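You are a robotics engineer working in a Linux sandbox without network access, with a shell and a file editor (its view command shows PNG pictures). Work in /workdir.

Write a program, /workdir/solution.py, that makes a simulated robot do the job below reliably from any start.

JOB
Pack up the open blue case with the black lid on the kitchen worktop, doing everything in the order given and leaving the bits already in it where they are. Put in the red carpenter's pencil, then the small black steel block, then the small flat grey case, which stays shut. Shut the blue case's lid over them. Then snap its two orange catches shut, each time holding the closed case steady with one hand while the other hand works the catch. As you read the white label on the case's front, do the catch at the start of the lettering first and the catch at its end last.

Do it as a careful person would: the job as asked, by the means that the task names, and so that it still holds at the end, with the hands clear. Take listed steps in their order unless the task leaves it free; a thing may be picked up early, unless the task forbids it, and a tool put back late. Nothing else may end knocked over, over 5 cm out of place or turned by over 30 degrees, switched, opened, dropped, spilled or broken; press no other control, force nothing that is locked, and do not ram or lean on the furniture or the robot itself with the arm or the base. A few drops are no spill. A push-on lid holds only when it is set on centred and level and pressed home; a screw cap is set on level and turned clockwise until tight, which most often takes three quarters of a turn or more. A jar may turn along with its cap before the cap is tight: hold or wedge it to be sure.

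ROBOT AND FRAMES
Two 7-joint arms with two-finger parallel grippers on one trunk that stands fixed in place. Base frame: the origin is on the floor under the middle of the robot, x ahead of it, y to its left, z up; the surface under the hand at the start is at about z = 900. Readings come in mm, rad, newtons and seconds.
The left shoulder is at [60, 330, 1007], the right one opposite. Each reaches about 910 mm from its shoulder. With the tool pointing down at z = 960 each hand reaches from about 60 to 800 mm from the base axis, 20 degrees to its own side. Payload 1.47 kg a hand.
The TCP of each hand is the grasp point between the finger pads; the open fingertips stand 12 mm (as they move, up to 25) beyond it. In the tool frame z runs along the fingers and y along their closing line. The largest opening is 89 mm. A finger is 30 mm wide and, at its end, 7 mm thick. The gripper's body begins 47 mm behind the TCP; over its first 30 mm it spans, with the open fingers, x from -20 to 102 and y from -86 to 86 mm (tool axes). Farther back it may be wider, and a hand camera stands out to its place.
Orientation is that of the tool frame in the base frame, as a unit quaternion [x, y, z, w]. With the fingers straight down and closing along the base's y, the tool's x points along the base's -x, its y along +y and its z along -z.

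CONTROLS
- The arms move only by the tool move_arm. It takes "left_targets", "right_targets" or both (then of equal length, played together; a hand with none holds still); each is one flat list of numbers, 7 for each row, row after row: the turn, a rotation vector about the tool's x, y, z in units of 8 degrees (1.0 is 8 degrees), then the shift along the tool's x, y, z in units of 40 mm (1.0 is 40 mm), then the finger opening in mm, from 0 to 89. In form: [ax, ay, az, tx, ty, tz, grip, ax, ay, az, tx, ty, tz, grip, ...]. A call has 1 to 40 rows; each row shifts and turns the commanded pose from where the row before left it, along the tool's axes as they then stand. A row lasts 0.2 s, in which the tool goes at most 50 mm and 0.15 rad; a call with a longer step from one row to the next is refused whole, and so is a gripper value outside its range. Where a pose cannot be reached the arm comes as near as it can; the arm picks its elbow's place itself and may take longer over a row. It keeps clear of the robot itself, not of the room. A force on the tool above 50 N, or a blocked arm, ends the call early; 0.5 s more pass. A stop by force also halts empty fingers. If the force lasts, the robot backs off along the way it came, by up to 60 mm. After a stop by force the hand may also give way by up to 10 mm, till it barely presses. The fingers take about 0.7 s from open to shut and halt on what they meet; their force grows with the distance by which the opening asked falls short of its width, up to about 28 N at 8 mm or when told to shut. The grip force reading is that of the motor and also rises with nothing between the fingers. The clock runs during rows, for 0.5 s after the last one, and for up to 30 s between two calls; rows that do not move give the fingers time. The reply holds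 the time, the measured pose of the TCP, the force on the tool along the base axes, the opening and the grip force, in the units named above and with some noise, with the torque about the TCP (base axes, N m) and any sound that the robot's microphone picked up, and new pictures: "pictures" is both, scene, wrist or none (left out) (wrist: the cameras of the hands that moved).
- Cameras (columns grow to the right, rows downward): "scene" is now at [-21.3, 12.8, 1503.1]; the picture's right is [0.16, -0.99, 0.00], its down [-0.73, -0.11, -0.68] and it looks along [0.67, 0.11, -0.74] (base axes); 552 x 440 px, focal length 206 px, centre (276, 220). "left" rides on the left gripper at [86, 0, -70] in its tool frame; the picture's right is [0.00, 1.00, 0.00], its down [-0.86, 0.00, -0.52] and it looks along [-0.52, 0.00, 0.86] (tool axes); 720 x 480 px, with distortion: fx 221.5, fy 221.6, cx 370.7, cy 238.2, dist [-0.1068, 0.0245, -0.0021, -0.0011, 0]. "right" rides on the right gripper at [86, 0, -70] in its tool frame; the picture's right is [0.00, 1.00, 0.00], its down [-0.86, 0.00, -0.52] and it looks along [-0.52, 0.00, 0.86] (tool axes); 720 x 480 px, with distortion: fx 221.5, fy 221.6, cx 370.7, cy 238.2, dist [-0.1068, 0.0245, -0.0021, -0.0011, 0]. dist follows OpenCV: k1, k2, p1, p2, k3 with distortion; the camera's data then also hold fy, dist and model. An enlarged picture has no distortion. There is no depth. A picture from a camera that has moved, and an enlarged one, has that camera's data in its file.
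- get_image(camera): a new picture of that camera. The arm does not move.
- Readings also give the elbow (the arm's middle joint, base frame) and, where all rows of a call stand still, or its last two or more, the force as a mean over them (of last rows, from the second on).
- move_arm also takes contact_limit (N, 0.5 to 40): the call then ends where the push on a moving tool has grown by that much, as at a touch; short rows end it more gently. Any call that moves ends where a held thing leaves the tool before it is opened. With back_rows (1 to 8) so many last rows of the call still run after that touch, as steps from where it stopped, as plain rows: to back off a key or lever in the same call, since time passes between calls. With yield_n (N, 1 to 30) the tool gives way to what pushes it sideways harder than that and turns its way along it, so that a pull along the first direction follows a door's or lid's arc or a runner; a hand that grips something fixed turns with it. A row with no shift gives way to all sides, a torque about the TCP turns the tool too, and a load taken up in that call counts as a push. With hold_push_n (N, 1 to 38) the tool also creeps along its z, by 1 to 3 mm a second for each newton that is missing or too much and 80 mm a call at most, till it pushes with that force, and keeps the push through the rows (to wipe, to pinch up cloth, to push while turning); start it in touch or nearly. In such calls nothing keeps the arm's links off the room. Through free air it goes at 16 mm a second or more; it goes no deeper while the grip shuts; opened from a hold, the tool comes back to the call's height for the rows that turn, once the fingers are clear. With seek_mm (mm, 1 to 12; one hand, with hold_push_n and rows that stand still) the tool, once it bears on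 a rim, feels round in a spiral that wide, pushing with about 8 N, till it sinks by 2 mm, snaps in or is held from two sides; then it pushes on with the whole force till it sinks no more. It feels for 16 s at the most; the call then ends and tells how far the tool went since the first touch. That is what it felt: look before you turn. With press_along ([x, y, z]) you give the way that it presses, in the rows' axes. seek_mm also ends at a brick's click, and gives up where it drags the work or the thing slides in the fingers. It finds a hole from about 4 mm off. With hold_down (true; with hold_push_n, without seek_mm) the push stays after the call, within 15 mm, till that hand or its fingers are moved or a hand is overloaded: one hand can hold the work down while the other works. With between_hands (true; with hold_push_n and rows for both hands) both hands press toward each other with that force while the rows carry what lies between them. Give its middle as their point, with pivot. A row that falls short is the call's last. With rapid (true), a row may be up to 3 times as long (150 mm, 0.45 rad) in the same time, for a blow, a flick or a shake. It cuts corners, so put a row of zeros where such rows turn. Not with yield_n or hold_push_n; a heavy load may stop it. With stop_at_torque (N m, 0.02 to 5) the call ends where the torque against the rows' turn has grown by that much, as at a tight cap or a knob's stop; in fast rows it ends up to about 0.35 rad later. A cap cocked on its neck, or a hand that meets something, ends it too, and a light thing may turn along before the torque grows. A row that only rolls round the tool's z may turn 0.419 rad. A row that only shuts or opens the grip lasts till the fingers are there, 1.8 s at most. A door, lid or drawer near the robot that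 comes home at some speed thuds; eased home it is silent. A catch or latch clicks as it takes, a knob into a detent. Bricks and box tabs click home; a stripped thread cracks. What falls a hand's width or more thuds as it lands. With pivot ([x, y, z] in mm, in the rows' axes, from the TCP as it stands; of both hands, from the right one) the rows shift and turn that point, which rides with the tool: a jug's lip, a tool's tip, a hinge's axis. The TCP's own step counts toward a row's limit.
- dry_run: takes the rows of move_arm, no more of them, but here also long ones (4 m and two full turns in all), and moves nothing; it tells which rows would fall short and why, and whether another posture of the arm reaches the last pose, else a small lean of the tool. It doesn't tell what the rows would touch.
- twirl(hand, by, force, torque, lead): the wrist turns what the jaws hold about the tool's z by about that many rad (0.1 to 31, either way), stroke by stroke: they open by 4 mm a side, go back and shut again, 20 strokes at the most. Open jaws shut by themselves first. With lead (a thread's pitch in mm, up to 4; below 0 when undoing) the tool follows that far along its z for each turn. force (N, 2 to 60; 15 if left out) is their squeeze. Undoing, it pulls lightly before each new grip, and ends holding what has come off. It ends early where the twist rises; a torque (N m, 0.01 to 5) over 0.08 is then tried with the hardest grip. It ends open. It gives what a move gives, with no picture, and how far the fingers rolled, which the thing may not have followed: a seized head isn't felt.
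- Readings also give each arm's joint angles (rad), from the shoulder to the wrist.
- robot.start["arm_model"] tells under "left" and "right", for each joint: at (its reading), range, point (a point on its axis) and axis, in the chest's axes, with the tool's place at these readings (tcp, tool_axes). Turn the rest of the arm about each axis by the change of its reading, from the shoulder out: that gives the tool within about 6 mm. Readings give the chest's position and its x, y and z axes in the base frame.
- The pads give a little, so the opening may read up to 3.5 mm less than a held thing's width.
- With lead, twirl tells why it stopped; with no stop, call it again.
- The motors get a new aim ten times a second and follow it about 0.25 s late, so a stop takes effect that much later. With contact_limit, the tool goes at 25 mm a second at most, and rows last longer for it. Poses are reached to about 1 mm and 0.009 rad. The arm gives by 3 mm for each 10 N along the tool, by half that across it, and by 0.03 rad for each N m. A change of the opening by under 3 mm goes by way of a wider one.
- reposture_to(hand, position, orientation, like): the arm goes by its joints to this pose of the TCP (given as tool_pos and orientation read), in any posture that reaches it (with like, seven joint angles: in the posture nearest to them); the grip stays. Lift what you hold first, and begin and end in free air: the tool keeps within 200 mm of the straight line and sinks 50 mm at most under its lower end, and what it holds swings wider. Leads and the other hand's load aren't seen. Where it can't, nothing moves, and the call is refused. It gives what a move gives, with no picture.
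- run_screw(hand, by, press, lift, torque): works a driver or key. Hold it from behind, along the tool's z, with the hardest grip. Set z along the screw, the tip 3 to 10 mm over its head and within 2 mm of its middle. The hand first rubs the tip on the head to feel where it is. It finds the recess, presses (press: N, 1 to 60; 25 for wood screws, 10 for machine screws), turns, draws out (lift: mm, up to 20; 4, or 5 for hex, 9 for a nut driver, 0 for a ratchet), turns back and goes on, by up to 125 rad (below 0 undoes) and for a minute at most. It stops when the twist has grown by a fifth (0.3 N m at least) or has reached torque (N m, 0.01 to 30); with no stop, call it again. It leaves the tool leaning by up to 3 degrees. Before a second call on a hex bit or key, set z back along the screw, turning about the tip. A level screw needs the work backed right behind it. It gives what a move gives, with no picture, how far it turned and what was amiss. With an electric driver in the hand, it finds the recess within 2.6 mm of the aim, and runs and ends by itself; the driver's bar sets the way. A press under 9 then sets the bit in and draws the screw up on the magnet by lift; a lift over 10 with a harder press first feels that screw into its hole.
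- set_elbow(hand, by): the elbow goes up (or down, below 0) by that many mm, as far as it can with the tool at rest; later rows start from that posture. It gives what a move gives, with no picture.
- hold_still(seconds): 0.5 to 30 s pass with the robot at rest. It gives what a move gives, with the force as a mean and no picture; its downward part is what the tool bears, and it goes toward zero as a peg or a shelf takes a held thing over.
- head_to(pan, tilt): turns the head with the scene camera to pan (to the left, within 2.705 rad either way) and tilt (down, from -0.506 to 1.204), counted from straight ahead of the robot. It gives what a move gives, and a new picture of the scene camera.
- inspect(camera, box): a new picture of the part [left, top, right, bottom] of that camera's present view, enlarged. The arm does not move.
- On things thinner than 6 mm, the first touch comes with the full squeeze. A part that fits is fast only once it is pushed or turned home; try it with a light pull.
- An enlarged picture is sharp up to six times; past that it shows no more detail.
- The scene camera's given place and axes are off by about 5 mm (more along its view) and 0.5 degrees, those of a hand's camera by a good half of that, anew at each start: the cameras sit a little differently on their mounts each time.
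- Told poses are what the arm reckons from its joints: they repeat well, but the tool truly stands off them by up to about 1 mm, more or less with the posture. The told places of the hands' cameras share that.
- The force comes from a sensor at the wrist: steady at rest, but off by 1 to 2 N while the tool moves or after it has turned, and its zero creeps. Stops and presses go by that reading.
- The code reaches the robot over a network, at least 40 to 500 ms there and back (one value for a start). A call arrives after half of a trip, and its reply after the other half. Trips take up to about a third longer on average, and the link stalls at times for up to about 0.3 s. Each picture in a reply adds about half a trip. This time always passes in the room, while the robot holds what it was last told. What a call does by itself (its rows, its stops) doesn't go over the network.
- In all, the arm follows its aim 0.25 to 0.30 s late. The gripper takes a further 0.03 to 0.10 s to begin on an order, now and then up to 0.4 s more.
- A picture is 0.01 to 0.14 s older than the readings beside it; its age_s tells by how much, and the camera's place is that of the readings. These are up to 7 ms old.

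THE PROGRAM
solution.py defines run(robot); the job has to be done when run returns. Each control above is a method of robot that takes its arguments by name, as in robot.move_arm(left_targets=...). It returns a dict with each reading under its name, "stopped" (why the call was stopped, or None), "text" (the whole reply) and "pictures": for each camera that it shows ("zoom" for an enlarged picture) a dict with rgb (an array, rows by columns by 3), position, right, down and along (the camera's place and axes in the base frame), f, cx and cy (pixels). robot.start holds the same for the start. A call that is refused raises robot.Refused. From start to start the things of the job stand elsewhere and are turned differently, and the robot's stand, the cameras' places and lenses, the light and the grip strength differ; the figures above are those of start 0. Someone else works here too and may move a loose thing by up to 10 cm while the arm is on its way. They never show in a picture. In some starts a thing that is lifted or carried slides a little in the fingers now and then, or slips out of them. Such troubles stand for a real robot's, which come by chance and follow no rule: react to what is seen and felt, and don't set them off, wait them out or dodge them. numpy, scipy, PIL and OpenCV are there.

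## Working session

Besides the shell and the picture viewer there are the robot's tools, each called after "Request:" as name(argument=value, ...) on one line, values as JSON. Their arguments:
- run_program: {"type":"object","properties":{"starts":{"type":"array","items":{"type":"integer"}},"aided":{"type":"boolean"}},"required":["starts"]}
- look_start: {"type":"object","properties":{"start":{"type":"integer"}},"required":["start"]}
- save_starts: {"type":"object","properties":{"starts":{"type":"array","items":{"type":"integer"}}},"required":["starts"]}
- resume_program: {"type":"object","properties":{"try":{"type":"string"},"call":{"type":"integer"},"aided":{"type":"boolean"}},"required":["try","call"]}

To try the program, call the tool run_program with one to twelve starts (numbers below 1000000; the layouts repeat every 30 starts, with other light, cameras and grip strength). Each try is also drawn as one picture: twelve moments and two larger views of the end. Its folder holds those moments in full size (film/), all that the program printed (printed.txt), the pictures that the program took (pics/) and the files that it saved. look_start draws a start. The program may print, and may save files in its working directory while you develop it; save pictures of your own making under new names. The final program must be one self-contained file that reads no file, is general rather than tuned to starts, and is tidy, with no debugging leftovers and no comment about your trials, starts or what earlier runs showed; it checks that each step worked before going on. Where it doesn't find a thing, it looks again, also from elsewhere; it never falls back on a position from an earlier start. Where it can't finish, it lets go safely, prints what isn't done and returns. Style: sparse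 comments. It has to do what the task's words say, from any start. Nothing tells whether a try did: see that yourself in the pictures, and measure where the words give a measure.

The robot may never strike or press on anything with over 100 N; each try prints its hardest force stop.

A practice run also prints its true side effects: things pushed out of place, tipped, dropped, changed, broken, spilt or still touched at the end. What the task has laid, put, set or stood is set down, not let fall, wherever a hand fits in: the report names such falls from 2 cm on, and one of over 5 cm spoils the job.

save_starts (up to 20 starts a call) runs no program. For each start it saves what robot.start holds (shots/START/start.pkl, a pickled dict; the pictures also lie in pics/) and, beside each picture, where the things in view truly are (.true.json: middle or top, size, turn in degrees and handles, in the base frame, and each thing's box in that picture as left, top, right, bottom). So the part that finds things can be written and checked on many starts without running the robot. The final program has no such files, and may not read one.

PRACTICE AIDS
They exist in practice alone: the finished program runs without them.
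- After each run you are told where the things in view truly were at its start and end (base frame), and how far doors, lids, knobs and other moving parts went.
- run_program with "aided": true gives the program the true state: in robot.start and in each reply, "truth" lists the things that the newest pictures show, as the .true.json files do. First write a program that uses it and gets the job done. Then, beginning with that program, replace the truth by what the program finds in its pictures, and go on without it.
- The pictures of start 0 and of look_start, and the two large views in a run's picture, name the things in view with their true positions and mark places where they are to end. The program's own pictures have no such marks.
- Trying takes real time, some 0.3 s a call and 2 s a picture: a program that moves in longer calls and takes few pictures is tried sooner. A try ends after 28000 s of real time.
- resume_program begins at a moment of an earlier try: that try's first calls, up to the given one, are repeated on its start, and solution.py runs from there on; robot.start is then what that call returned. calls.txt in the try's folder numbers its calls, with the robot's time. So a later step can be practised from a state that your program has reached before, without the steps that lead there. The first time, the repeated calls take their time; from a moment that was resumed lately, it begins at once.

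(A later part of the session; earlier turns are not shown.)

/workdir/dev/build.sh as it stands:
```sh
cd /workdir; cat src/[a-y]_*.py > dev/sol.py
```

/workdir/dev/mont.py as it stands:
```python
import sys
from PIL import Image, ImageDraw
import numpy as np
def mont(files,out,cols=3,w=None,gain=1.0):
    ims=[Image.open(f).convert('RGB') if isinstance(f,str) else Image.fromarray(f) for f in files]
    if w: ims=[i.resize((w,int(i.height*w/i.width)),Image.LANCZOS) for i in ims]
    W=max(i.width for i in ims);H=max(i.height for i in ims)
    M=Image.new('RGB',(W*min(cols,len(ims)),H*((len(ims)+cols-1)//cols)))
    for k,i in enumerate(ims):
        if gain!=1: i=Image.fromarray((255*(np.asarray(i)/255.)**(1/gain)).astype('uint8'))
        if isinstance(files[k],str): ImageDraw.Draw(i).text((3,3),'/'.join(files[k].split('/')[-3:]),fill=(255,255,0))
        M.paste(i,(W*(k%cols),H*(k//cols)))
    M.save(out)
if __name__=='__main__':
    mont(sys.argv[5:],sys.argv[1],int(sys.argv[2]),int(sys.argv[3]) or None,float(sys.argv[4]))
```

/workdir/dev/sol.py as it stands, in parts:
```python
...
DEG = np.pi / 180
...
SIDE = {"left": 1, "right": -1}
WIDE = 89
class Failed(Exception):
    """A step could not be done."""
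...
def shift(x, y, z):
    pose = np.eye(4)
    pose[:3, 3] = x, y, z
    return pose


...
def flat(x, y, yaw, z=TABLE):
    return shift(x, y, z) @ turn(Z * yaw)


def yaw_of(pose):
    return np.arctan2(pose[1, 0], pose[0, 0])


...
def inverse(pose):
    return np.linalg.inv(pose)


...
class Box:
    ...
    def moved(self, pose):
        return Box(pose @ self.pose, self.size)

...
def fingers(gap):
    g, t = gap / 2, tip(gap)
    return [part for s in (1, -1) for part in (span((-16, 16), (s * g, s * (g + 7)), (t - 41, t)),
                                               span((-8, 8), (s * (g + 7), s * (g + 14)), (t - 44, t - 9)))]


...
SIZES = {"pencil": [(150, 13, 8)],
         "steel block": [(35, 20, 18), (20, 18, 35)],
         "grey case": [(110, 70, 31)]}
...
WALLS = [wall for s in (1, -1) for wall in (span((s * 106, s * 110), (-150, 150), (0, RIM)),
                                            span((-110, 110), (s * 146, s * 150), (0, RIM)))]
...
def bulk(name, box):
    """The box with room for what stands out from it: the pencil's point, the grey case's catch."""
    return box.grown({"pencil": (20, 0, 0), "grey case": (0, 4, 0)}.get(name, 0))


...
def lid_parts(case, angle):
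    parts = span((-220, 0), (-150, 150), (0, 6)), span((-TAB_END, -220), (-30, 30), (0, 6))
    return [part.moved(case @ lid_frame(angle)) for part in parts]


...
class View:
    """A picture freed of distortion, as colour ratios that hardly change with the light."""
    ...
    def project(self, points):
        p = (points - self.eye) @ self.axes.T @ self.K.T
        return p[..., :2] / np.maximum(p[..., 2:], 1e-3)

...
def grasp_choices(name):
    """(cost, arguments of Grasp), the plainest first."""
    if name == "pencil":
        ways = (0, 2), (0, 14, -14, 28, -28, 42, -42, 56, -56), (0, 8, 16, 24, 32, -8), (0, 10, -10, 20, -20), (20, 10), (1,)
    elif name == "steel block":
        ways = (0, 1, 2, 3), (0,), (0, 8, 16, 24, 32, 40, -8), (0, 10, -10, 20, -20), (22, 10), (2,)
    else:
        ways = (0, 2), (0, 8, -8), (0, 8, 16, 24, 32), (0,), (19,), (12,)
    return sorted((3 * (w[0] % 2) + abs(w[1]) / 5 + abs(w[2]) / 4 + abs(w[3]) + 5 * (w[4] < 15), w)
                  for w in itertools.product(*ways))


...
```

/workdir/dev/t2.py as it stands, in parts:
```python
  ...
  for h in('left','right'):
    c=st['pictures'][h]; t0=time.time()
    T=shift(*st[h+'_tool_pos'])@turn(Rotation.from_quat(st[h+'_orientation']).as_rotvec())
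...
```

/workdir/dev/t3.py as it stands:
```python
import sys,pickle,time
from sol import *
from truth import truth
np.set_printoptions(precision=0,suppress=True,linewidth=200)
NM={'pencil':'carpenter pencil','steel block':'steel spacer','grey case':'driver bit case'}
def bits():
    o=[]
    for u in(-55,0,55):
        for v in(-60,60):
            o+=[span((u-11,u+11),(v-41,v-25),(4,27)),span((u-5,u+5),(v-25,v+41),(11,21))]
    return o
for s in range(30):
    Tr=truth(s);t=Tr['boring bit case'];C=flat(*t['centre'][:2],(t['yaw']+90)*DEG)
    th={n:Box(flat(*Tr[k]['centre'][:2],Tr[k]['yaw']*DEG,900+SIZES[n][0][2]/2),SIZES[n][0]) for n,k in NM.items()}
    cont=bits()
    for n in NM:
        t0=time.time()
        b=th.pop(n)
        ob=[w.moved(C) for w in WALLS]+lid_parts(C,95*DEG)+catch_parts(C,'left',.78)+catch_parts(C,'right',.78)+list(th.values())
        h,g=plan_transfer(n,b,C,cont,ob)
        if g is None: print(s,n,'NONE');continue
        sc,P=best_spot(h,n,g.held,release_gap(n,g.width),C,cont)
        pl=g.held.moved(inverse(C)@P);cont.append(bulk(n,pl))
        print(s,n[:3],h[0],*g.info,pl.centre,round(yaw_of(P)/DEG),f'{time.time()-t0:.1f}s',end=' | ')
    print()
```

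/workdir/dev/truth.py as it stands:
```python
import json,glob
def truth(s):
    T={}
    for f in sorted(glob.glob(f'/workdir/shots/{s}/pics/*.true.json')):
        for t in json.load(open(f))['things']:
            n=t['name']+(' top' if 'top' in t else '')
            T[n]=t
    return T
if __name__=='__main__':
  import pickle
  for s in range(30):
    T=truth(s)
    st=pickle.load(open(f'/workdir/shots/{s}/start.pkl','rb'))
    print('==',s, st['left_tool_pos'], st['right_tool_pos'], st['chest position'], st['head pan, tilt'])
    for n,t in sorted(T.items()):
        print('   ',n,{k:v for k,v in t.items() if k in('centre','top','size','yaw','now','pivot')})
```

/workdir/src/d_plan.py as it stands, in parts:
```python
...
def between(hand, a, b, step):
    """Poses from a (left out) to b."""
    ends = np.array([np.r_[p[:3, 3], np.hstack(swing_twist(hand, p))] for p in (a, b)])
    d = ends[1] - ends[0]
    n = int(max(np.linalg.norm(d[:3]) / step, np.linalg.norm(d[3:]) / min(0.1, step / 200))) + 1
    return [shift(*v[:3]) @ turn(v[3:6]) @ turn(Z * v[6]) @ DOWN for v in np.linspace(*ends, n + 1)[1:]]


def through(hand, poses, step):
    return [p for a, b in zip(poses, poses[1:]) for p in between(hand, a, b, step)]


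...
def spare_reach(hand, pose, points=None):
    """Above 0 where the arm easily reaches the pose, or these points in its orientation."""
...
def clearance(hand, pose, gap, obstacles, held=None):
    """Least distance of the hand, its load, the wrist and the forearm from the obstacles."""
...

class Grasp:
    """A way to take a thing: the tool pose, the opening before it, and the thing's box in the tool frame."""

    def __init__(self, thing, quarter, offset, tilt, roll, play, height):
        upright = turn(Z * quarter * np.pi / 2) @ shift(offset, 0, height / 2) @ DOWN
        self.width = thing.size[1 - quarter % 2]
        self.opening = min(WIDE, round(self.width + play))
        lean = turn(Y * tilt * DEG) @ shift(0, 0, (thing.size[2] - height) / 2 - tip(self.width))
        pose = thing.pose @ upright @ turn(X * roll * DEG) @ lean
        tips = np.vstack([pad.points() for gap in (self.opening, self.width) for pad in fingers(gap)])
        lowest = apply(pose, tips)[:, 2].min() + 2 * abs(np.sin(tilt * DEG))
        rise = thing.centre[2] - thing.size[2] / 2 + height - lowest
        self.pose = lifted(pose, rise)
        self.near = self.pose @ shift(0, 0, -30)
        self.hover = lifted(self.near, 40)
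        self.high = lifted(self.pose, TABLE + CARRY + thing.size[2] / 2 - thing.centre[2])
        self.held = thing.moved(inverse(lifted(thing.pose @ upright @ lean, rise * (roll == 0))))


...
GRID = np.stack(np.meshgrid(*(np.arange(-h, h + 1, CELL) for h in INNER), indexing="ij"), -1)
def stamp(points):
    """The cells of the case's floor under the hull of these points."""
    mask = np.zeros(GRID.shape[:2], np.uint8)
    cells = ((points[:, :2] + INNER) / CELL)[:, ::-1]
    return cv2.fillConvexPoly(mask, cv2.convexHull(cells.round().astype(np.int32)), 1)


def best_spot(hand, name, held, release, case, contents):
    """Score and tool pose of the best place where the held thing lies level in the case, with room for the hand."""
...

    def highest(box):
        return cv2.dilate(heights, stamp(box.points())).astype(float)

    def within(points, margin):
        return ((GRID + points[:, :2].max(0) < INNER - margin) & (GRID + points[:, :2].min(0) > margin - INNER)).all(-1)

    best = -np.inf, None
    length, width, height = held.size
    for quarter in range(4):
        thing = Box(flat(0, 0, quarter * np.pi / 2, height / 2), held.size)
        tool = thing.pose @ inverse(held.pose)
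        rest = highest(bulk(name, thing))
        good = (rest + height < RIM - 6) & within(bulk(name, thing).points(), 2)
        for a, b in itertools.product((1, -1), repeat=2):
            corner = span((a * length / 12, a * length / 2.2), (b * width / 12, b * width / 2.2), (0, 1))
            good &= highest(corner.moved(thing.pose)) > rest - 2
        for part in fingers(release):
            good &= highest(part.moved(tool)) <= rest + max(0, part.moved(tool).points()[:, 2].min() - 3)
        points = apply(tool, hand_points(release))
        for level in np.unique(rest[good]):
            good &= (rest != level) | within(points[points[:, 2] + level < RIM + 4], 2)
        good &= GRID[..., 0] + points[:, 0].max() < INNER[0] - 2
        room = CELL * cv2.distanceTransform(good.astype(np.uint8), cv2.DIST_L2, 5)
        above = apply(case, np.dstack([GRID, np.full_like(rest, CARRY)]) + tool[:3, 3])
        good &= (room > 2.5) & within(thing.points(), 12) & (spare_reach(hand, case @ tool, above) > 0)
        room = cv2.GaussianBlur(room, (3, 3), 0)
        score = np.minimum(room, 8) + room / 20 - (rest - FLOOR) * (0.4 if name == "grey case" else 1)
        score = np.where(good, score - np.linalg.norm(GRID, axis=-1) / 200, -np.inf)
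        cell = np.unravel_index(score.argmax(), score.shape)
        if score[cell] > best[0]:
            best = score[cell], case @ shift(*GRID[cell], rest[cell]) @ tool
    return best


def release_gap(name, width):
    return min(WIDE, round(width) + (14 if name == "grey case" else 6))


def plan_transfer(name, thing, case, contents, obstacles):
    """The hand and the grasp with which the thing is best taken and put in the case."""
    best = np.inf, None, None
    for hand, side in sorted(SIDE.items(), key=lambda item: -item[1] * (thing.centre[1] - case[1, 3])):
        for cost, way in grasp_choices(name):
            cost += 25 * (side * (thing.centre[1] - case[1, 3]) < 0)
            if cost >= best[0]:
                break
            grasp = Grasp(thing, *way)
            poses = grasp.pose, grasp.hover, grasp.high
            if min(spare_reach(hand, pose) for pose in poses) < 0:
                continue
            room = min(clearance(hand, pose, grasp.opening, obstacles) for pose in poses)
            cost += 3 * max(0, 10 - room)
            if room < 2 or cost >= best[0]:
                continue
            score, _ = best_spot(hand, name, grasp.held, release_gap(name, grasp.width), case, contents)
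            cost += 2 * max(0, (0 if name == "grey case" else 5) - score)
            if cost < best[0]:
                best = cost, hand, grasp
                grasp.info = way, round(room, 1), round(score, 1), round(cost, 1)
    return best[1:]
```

View /workdir/dev/m.png

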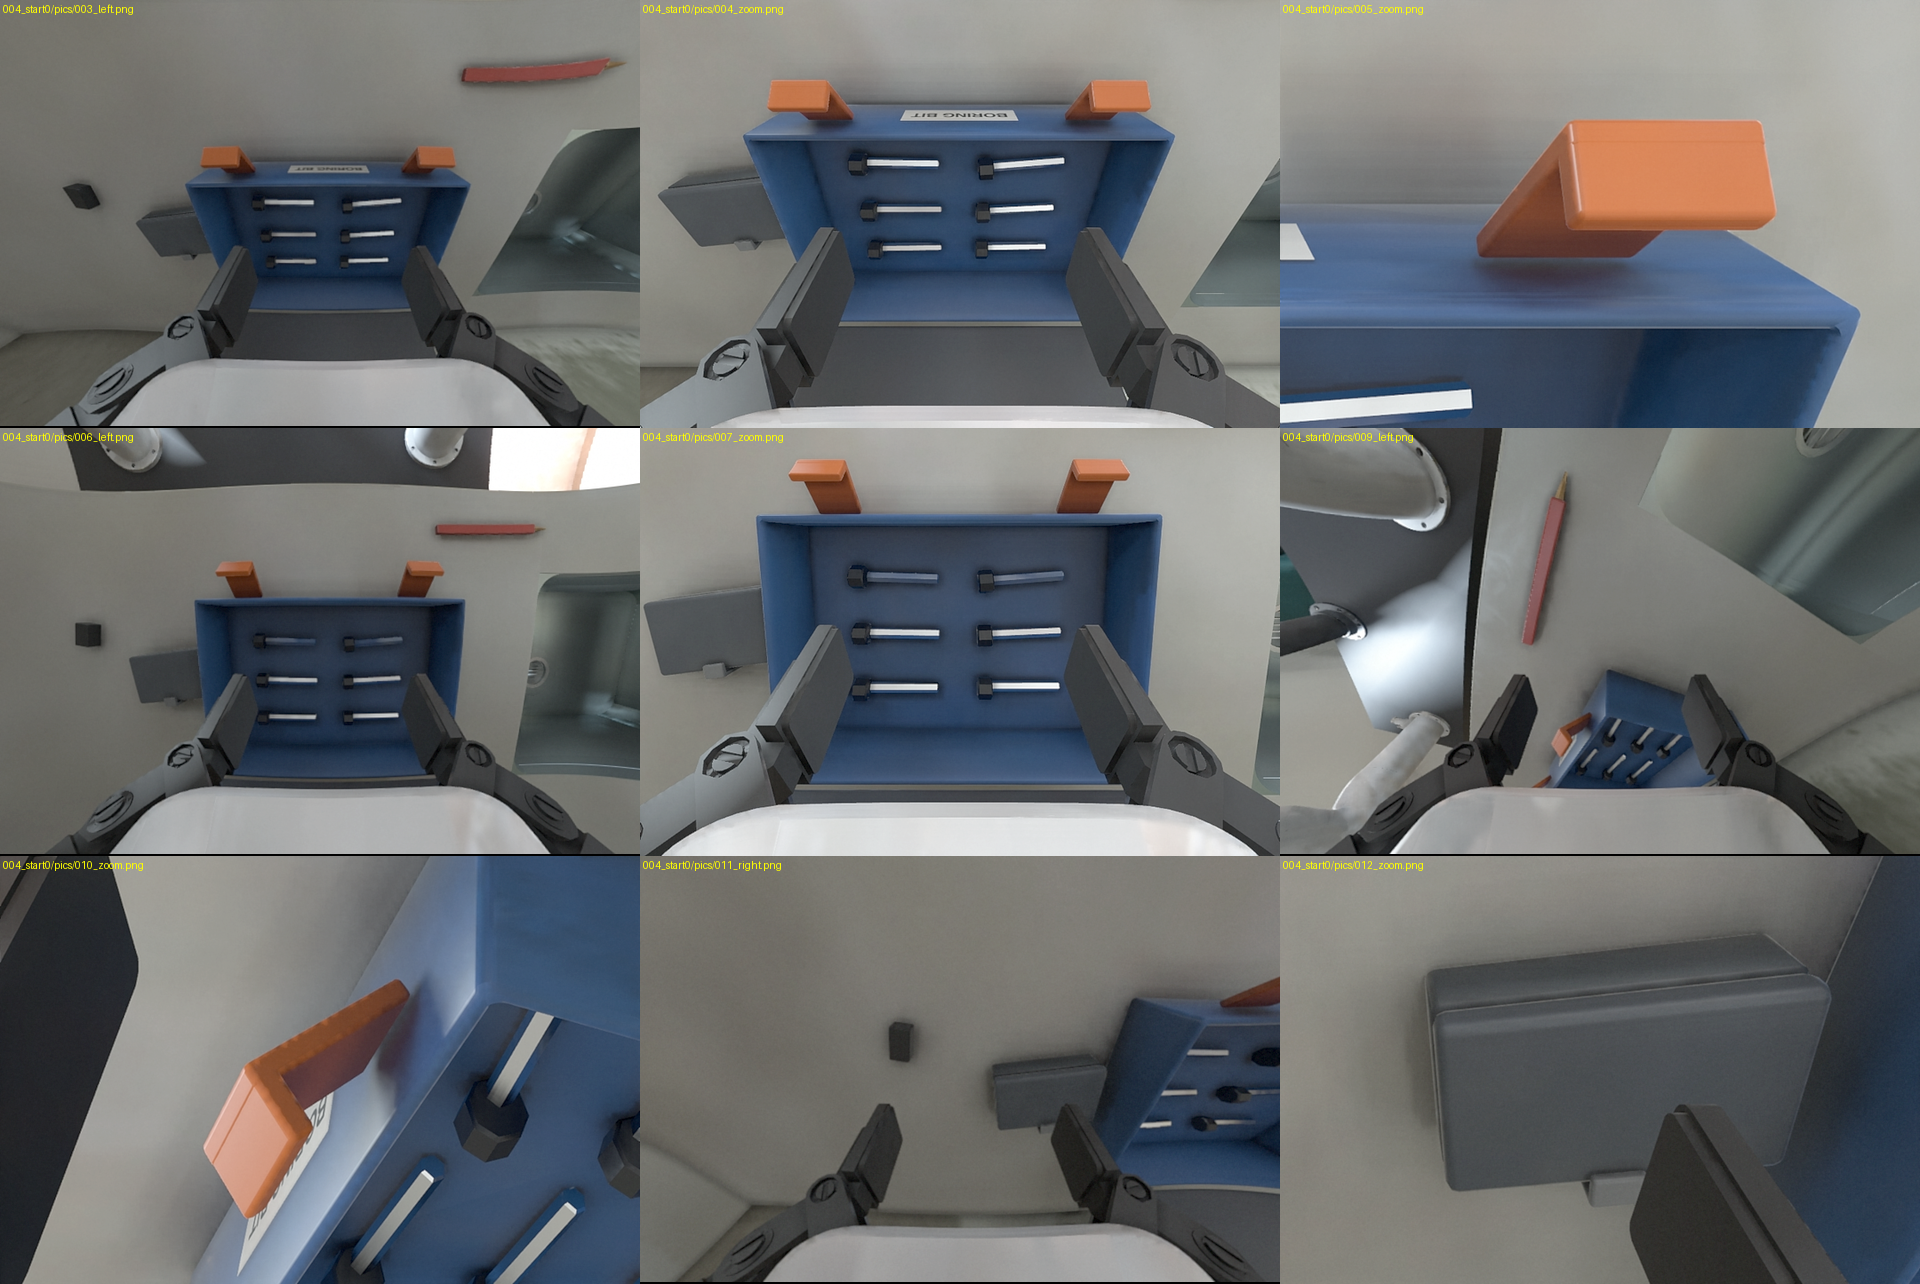

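```bash
cd /workdir && python3 - <<'E'
import re
p='src/d_plan.py'; s=open(p).read()
s=s.replace('''        for part in fingers(release):
            good &= highest(part.moved(tool)) <= rest + max(0, part.moved(tool).points()[:, 2].min() - 3)
''','''        for part in fingers(release):
            points = part.moved(tool).points(4)
            for low, high in ((-9, 10), (10, 20), (20, 27), (27, 60)):
                layer = points[(points[:, 2] >= low) & (points[:, 2] < high)]
                if len(layer) and good.any():
                    good &= highest(layer) <= rest + max(0, layer[:, 2].min() - 3)
''')
s=s.replace('''    def highest(box):
        return cv2.dilate(heights, stamp(box.points())).astype(float)
''','''    def highest(points):
        return cv2.dilate(heights, stamp(points)).astype(float)
''')
s=s.replace("rest = highest(bulk(name, thing))","rest = highest(bulk(name, thing).points())").replace("highest(corner.moved(thing.pose))","highest(corner.moved(thing.pose).points())")
s=s.replace("score - np.linalg.norm(GRID, axis=-1) / 200, -np.inf)","score - np.linalg.norm(GRID - [-50, 50 * SIDE[hand]], axis=-1) / 200, -np.inf)")
s=s.replace('''    best = np.inf, None, None
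    for hand, side''','''    best, scores = (np.inf, None, None), {}
    for hand, side''')
s=s.replace('''            room = min(clearance(hand, pose, grasp.opening, obstacles) for pose in poses)
''','''            room = min(clearance(hand, pose, gap, obstacles)
                       for pose, gap in zip(poses, (grasp.opening, WIDE, grasp.opening)))
''')
s=s.replace('''            score, _ = best_spot(hand, name, grasp.held, release_gap(name, grasp.width), case, contents)
''','''            hold = hand, way[0] % 2, way[1], way[2]
            if hold not in scores:
                scores[hold], _ = best_spot(hand, name, grasp.held, release_gap(name, grasp.width), case, contents)
            score = scores[hold]
''')
s=s.replace("(0 if name == \"grey case\" else 5) - score","(0 if name == \"grey case\" else 4) - score")
s=s.replace('''class Grasp:''','''def route(hand, a, b, gap, obstacles, held=None):
    """The poses by which the hand gets from a to b clear of the obstacles."""

    def margins(pose):
        return np.array([clearance(hand, pose, gap, obstacles, held), spare_reach(hand, pose)])

    def length(way):
        return np.linalg.norm(np.diff([pose[:3, 3] for pose in way], axis=0), axis=1).sum()

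    straight = between(hand, a, b, 20)
    middle, ways = straight[len(straight) // 2], [[a, b]]
    for back, out, up in itertools.product((0, 60, 130, 220), (0, 90), (0, 50, 120)):
        aside = shift(-back, out * SIDE[hand], up)
        if back or out or up:
            ways += [[a, aside @ middle, b], [a, aside @ a, b], [a, aside @ b, b], [a, aside @ a, aside @ b, b]]
    at_ends = np.minimum(margins(a), margins(b))
    for wanted in ((30, 0), (12, -15)):
        need = np.minimum(wanted, at_ends - [3, 10])
        for way in sorted(ways, key=length):
            poses = through(hand, way, 20)
            if all((margins(pose) >= need).all() for pose in poses[3::6] + poses):
                return way[1:]
    raise Failed(f"there is no clear way for the {hand} hand")


class Grasp:''')
open(p,'w').write(s)
E
cd dev && sh build.sh && python3 t3.py | sed -n '1p;3p;10,11p;16,17p;23,24p;29,30p'
```

```text
0 pen l (0, 0, 0, 0, 20, 1) 79.1 4.4 0.0 [-28.  -4.   8.] 90 0.1s | 0 ste r (1, 0, 0, 0, 22, 2) 79.4 5.4 3.0 [  -2. -120.   13.] 90 0.2s | 0 gre r (0, 0, 0, 0, 19, 12) 29.2 1.7 0.0 [-36. -36.  36.] 0 0.1s | 
2 pen l (2, 28, 0, 0, 20, 1) 11.2 4.6 5.6 [-28.  24.   8.] -91 0.3s | 2 ste r (1, 0, 0, 0, 22, 2) 21.1 7.4 3.0 [  -0. -120.   13.] 89 0.3s | 2 gre r (0, 0, 0, 0, 19, 12) 68.7 1.7 0.0 [-36. -36.  36.] -1 0.1s | 
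9 pen l (0, 0, 32, 0, 20, 1) 79.5 2.8 10.4 [-28. -14.   8.] -84 1.4s | 9 ste r (3, 0, 0, 0, 22, 2) 57.8 5.6 3.0 [-82. -50.  13.] 6 0.2s | 9 gre r (0, -8, 0, 0, 19, 12) 61.7 1.3 1.6 [-36. -36.  38.] 6 0.1s | 
10 pen l (2, 0, 32, 0, 20, 1) 99.7 2.8 10.4 [-28. -14.   8.] -90 0.8s | 10 ste r (3, 0, 0, 0, 22, 2) 66.8 5.4 3.0 [ -8. 120.  13.] -90 0.3s | 10 gre r (0, 0, 0, 0, 19, 12) 92.1 1.7 0.0 [-36. -36.  36.] 0 0.1s | 
15 pen l (2, 14, -8, -10, 20, 1) 18.7 3.5 15.9 [-28.  12.   8.] -90 1.9s | 15 ste r (1, 0, 0, 0, 22, 2) 12.9 6.9 3.0 [  -0. -120.   13.] 90 0.2s | 15 gre r (0, 0, 0, 0, 19, 12) 50.7 1.7 0.0 [-36. -36.  36.] 0 0.1s | 
16 pen l (0, 0, 0, -20, 20, 1) 10.4 4.4 20.0 [-28.  -4.   8.] 90 1.3s | 16 ste r (1, 0, 8, 0, 22, 2) 16.1 3.3 6.5 [  -4. -118.   13.] 90 0.3s | 16 gre r (0, 0, 8, 0, 19, 12) 100.9 1.7 2.0 [-38. -36.  37.] 0 0.3s | 
22 pen l (0, 0, 0, 0, 20, 1) 37.9 4.4 0.0 [-28.  -4.   8.] 90 0.1s | 22 ste r (1, 0, 8, 0, 22, 2) 51.4 3.0 7.0 [-80. -50.  13.] 0 0.5s | 22 gre r (0, 0, 16, 0, 19, 12) 136.4 1.3 4.0 [-36. -36.  38.] 0 0.4s | 
23 pen l (0, 0, 0, 0, 20, 1) 112.1 4.4 0.0 [-28.  -4.   8.] 90 0.1s | 23 ste r (0, 0, 24, 0, 22, 2) 23.5 2.8 8.5 [ 28. -50.  13.] 0 0.4s | 23 gre r (0, 0, 0, 0, 19, 12) 105.1 1.3 0.0 [-36. -36.  38.] 0 0.1s | 
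28 pen l (2, -28, 24, -10, 20, 1) 9.8 -8.8 47.7 [ 0. 70. 25.] 0 2.3s | 28 ste r (2, 0, 0, 0, 22, 2) 20.5 3.0 1.9 [-28. -50.  13.] 0 0.1s | 28 gre r (0, 0, 0, 0, 19, 12) 165.8 1.3 0.0 [-36. -36.  38.] 0 0.1s | 
29 pen l (2, 14, 0, 0, 20, 1) 9.6 4.5 4.0 [-28.  10.   8.] -90 0.2s | 29 ste r (1, 0, 0, 0, 22, 2) 47.9 6.9 3.0 [   0. -120.   13.] 90 0.2s | 29 gre r (0, 0, 0, 0, 19, 12) 72.6 1.7 0.0 [-36. -36.  36.] 0 0.1s | 
```

```bash
cd /workdir/dev && cat > top.py <<'E'
import sys,pickle
from sol import *
from truth import truth
from mont import mont
ims=[]
for s in map(int,sys.argv[1:]):
    st=pickle.load(open(f'/workdir/shots/{s}/start.pkl','rb'))
    xs=np.arange(1150,150,-2.5); ys=np.arange(1000,-1000,-2.5)
    P=np.stack(np.meshgrid(xs,ys,indexing='ij'),-1); P=np.dstack([P,np.full(P.shape[:2],900.)])
    v=View(st['pictures']['scene']); uv=v.project(P).astype(np.float32)
    im=cv2.remap(np.exp(v.log)-6,uv[...,0],uv[...,1],cv2.INTER_LINEAR); im=np.clip(im*110/np.median(im),0,255).astype(np.uint8).copy()
    for x in range(200,1150,100):
        r=int((1150-x)/2.5); im[r,::6]=(255,255,0); cv2.putText(im,str(x),(0,r),0,.35,(255,255,0))
    for y in range(-900,1000,300):
        c=int((1000-y)/2.5); im[::6,c]=(255,255,0); cv2.putText(im,str(y),(c,395),0,.35,(255,255,0))
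    cv2.putText(im,f"{s} {truth(s)['boring bit case']['centre'][:2]}",(300,14),0,.5,(0,255,255))
    ims.append(im)
mont(ims,'m.png',2)
E
python3 top.py 0 16 24 9 28 22 10 15
```

```text
(no output)
```

View /workdir/dev/m.png

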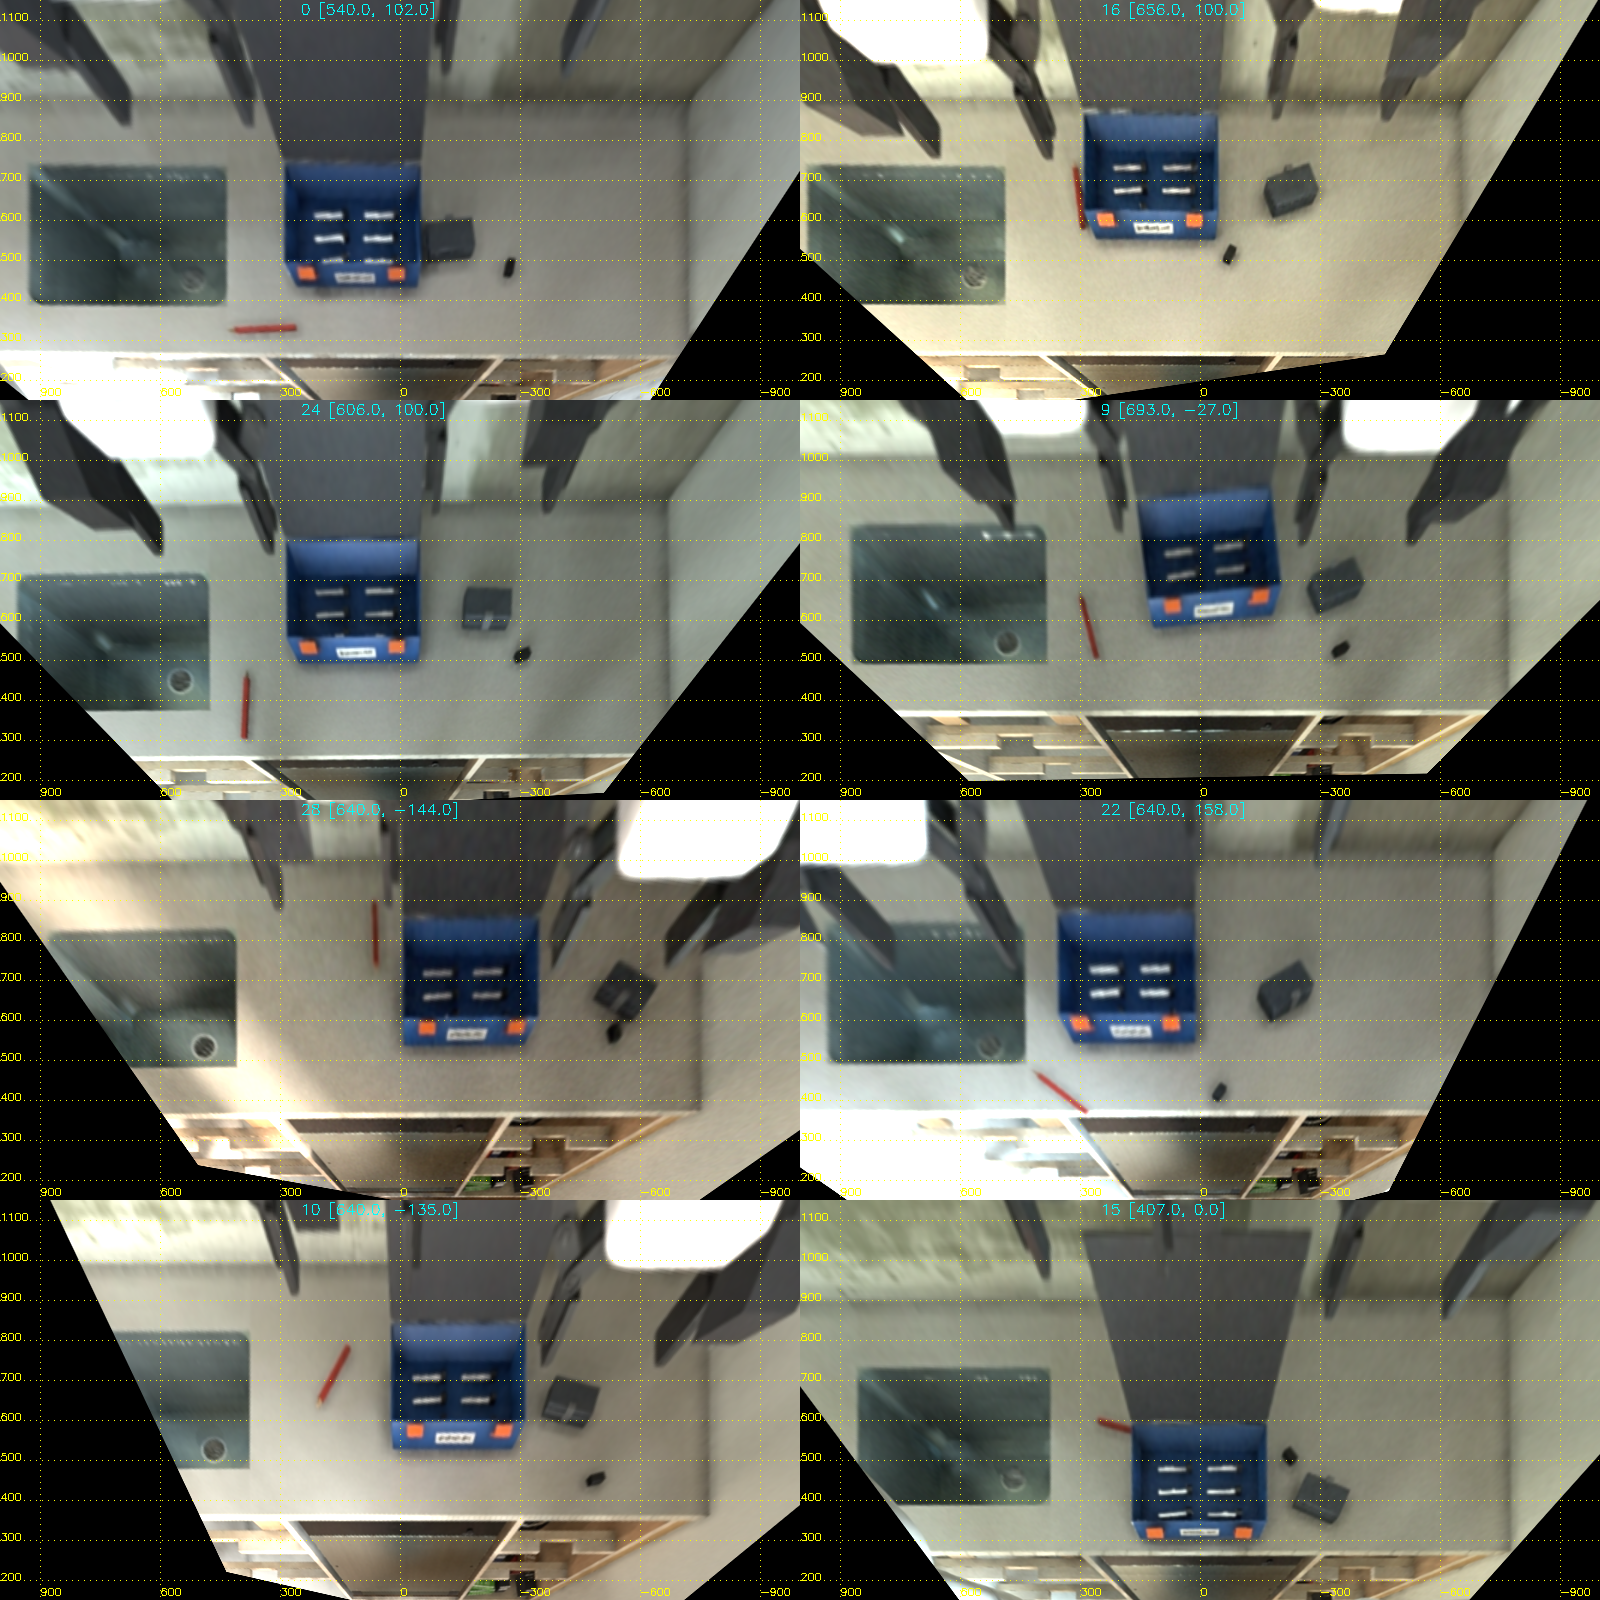

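```bash
cd /workdir && sed -i 's/(0, 8, 16, 24, 32, -8), (0, 10, -10, 20, -20), (20, 10), (1,)/(0, 8, 16, 24, 32, 40, -8), (0, 10, -10, 20, -20), (20, 10), (1,)/' src/d_plan.py && cd dev && sh build.sh && cat > t4.py <<'E'
from sol import *
import sol
exec(open('t3.py').read().split('for s in range')[0])
s=28
Tr=truth(s);t=Tr['boring bit case'];C=flat(*t['centre'][:2],(t['yaw']+90)*DEG)
th={n:Box(flat(*Tr[k]['centre'][:2],Tr[k]['yaw']*DEG,900+SIZES[n][0][2]/2),SIZES[n][0]) for n,k in NM.items()}
ob=[w.moved(C) for w in WALLS]+lid_parts(C,95*DEG)
for off in (0,-14,-28,-42,-56):
  for tilt in (16,24,32,40):
    o=[]
    for roll in (0,-10,-20):
      g=Grasp(th['pencil'],2,off,tilt,roll,20,1)
      o.append((round(float(min(spare_reach('left',p) for p in (g.pose,g.hover,g.high)))),round(min(clearance('left',p,89,ob) for p in (g.hover,g.high)))))
    sc,P=best_spot('left','pencil',g.held,19,C,bits())
    print(off,tilt,o,round(sc,1),None if P is None else (g.held.moved(inverse(C)@P).centre,round(yaw_of(P)/DEG)))
E
python3 t4.py
```

```text
0 16 [(-43, -3), (-28, -2), (-13, 13)] -8.8 (array([ 0., 70., 25.]), 0)
0 24 [(-8, -3), (6, -2), (20, 13)] -8.8 (array([-0., 70., 25.]), 0)
0 32 [(25, -2), (38, 2), (51, 14)] -8.8 (array([ 0., 70., 25.]), 0)
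0 40 [(55, -1), (67, 5), (78, 17)] -8.8 (array([-0., 68., 25.]), 0)
-14 16 [(-31, -3), (-16, -2), (0, 14)] -8.8 (array([-0., 68., 25.]), 0)
-14 24 [(4, -3), (18, 3), (33, 17)] -8.8 (array([-0., 68., 25.]), 0)
-14 32 [(37, 1), (50, 9), (64, 17)] -8.8 (array([ 0., 68., 25.]), 0)
-14 40 [(67, 5), (79, 13), (91, 16)] -8.8 (array([-0., 66., 25.]), 0)
-28 16 [(-19, 0), (-3, 7), (12, 19)] -8.8 (array([ 0., 68., 25.]), 0)
-28 24 [(16, 6), (31, 13), (45, 18)] -8.8 (array([ 0., 70., 25.]), 0)
-28 32 [(48, 10), (62, 13), (76, 18)] -8.8 (array([ 0., 70., 25.]), 0)
-28 40 [(79, 10), (91, 13), (103, 18)] -9.4 (array([ 0., 68., 25.]), 0)
-42 16 [(-7, 10), (9, 14), (25, 20)] -8.8 (array([-0., 70., 25.]), 0)
-42 24 [(27, 10), (43, 14), (58, 20)] -8.8 (array([ 0., 70., 25.]), 0)
-42 32 [(60, 11), (75, 15), (89, 21)] -11.5 (array([ 2., 66., 25.]), 0)
-42 40 [(91, 12), (103, 16), (106, 22)] -15.0 (array([ -0., -28.,  31.]), -90)
-56 16 [(5, 16), (21, 19), (37, 25)] -8.8 (array([-0., 70., 25.]), 0)
-56 24 [(39, 17), (55, 21), (70, 26)] -8.8 (array([ 0., 70., 25.]), 0)
-56 32 [(72, 17), (87, 22), (101, 27)] -15.0 (array([ -0., -28.,  31.]), -90)
-56 40 [(102, 16), (109, 23), (106, 28)] -15.0 (array([ -0., -28.,  31.]), -90)
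```

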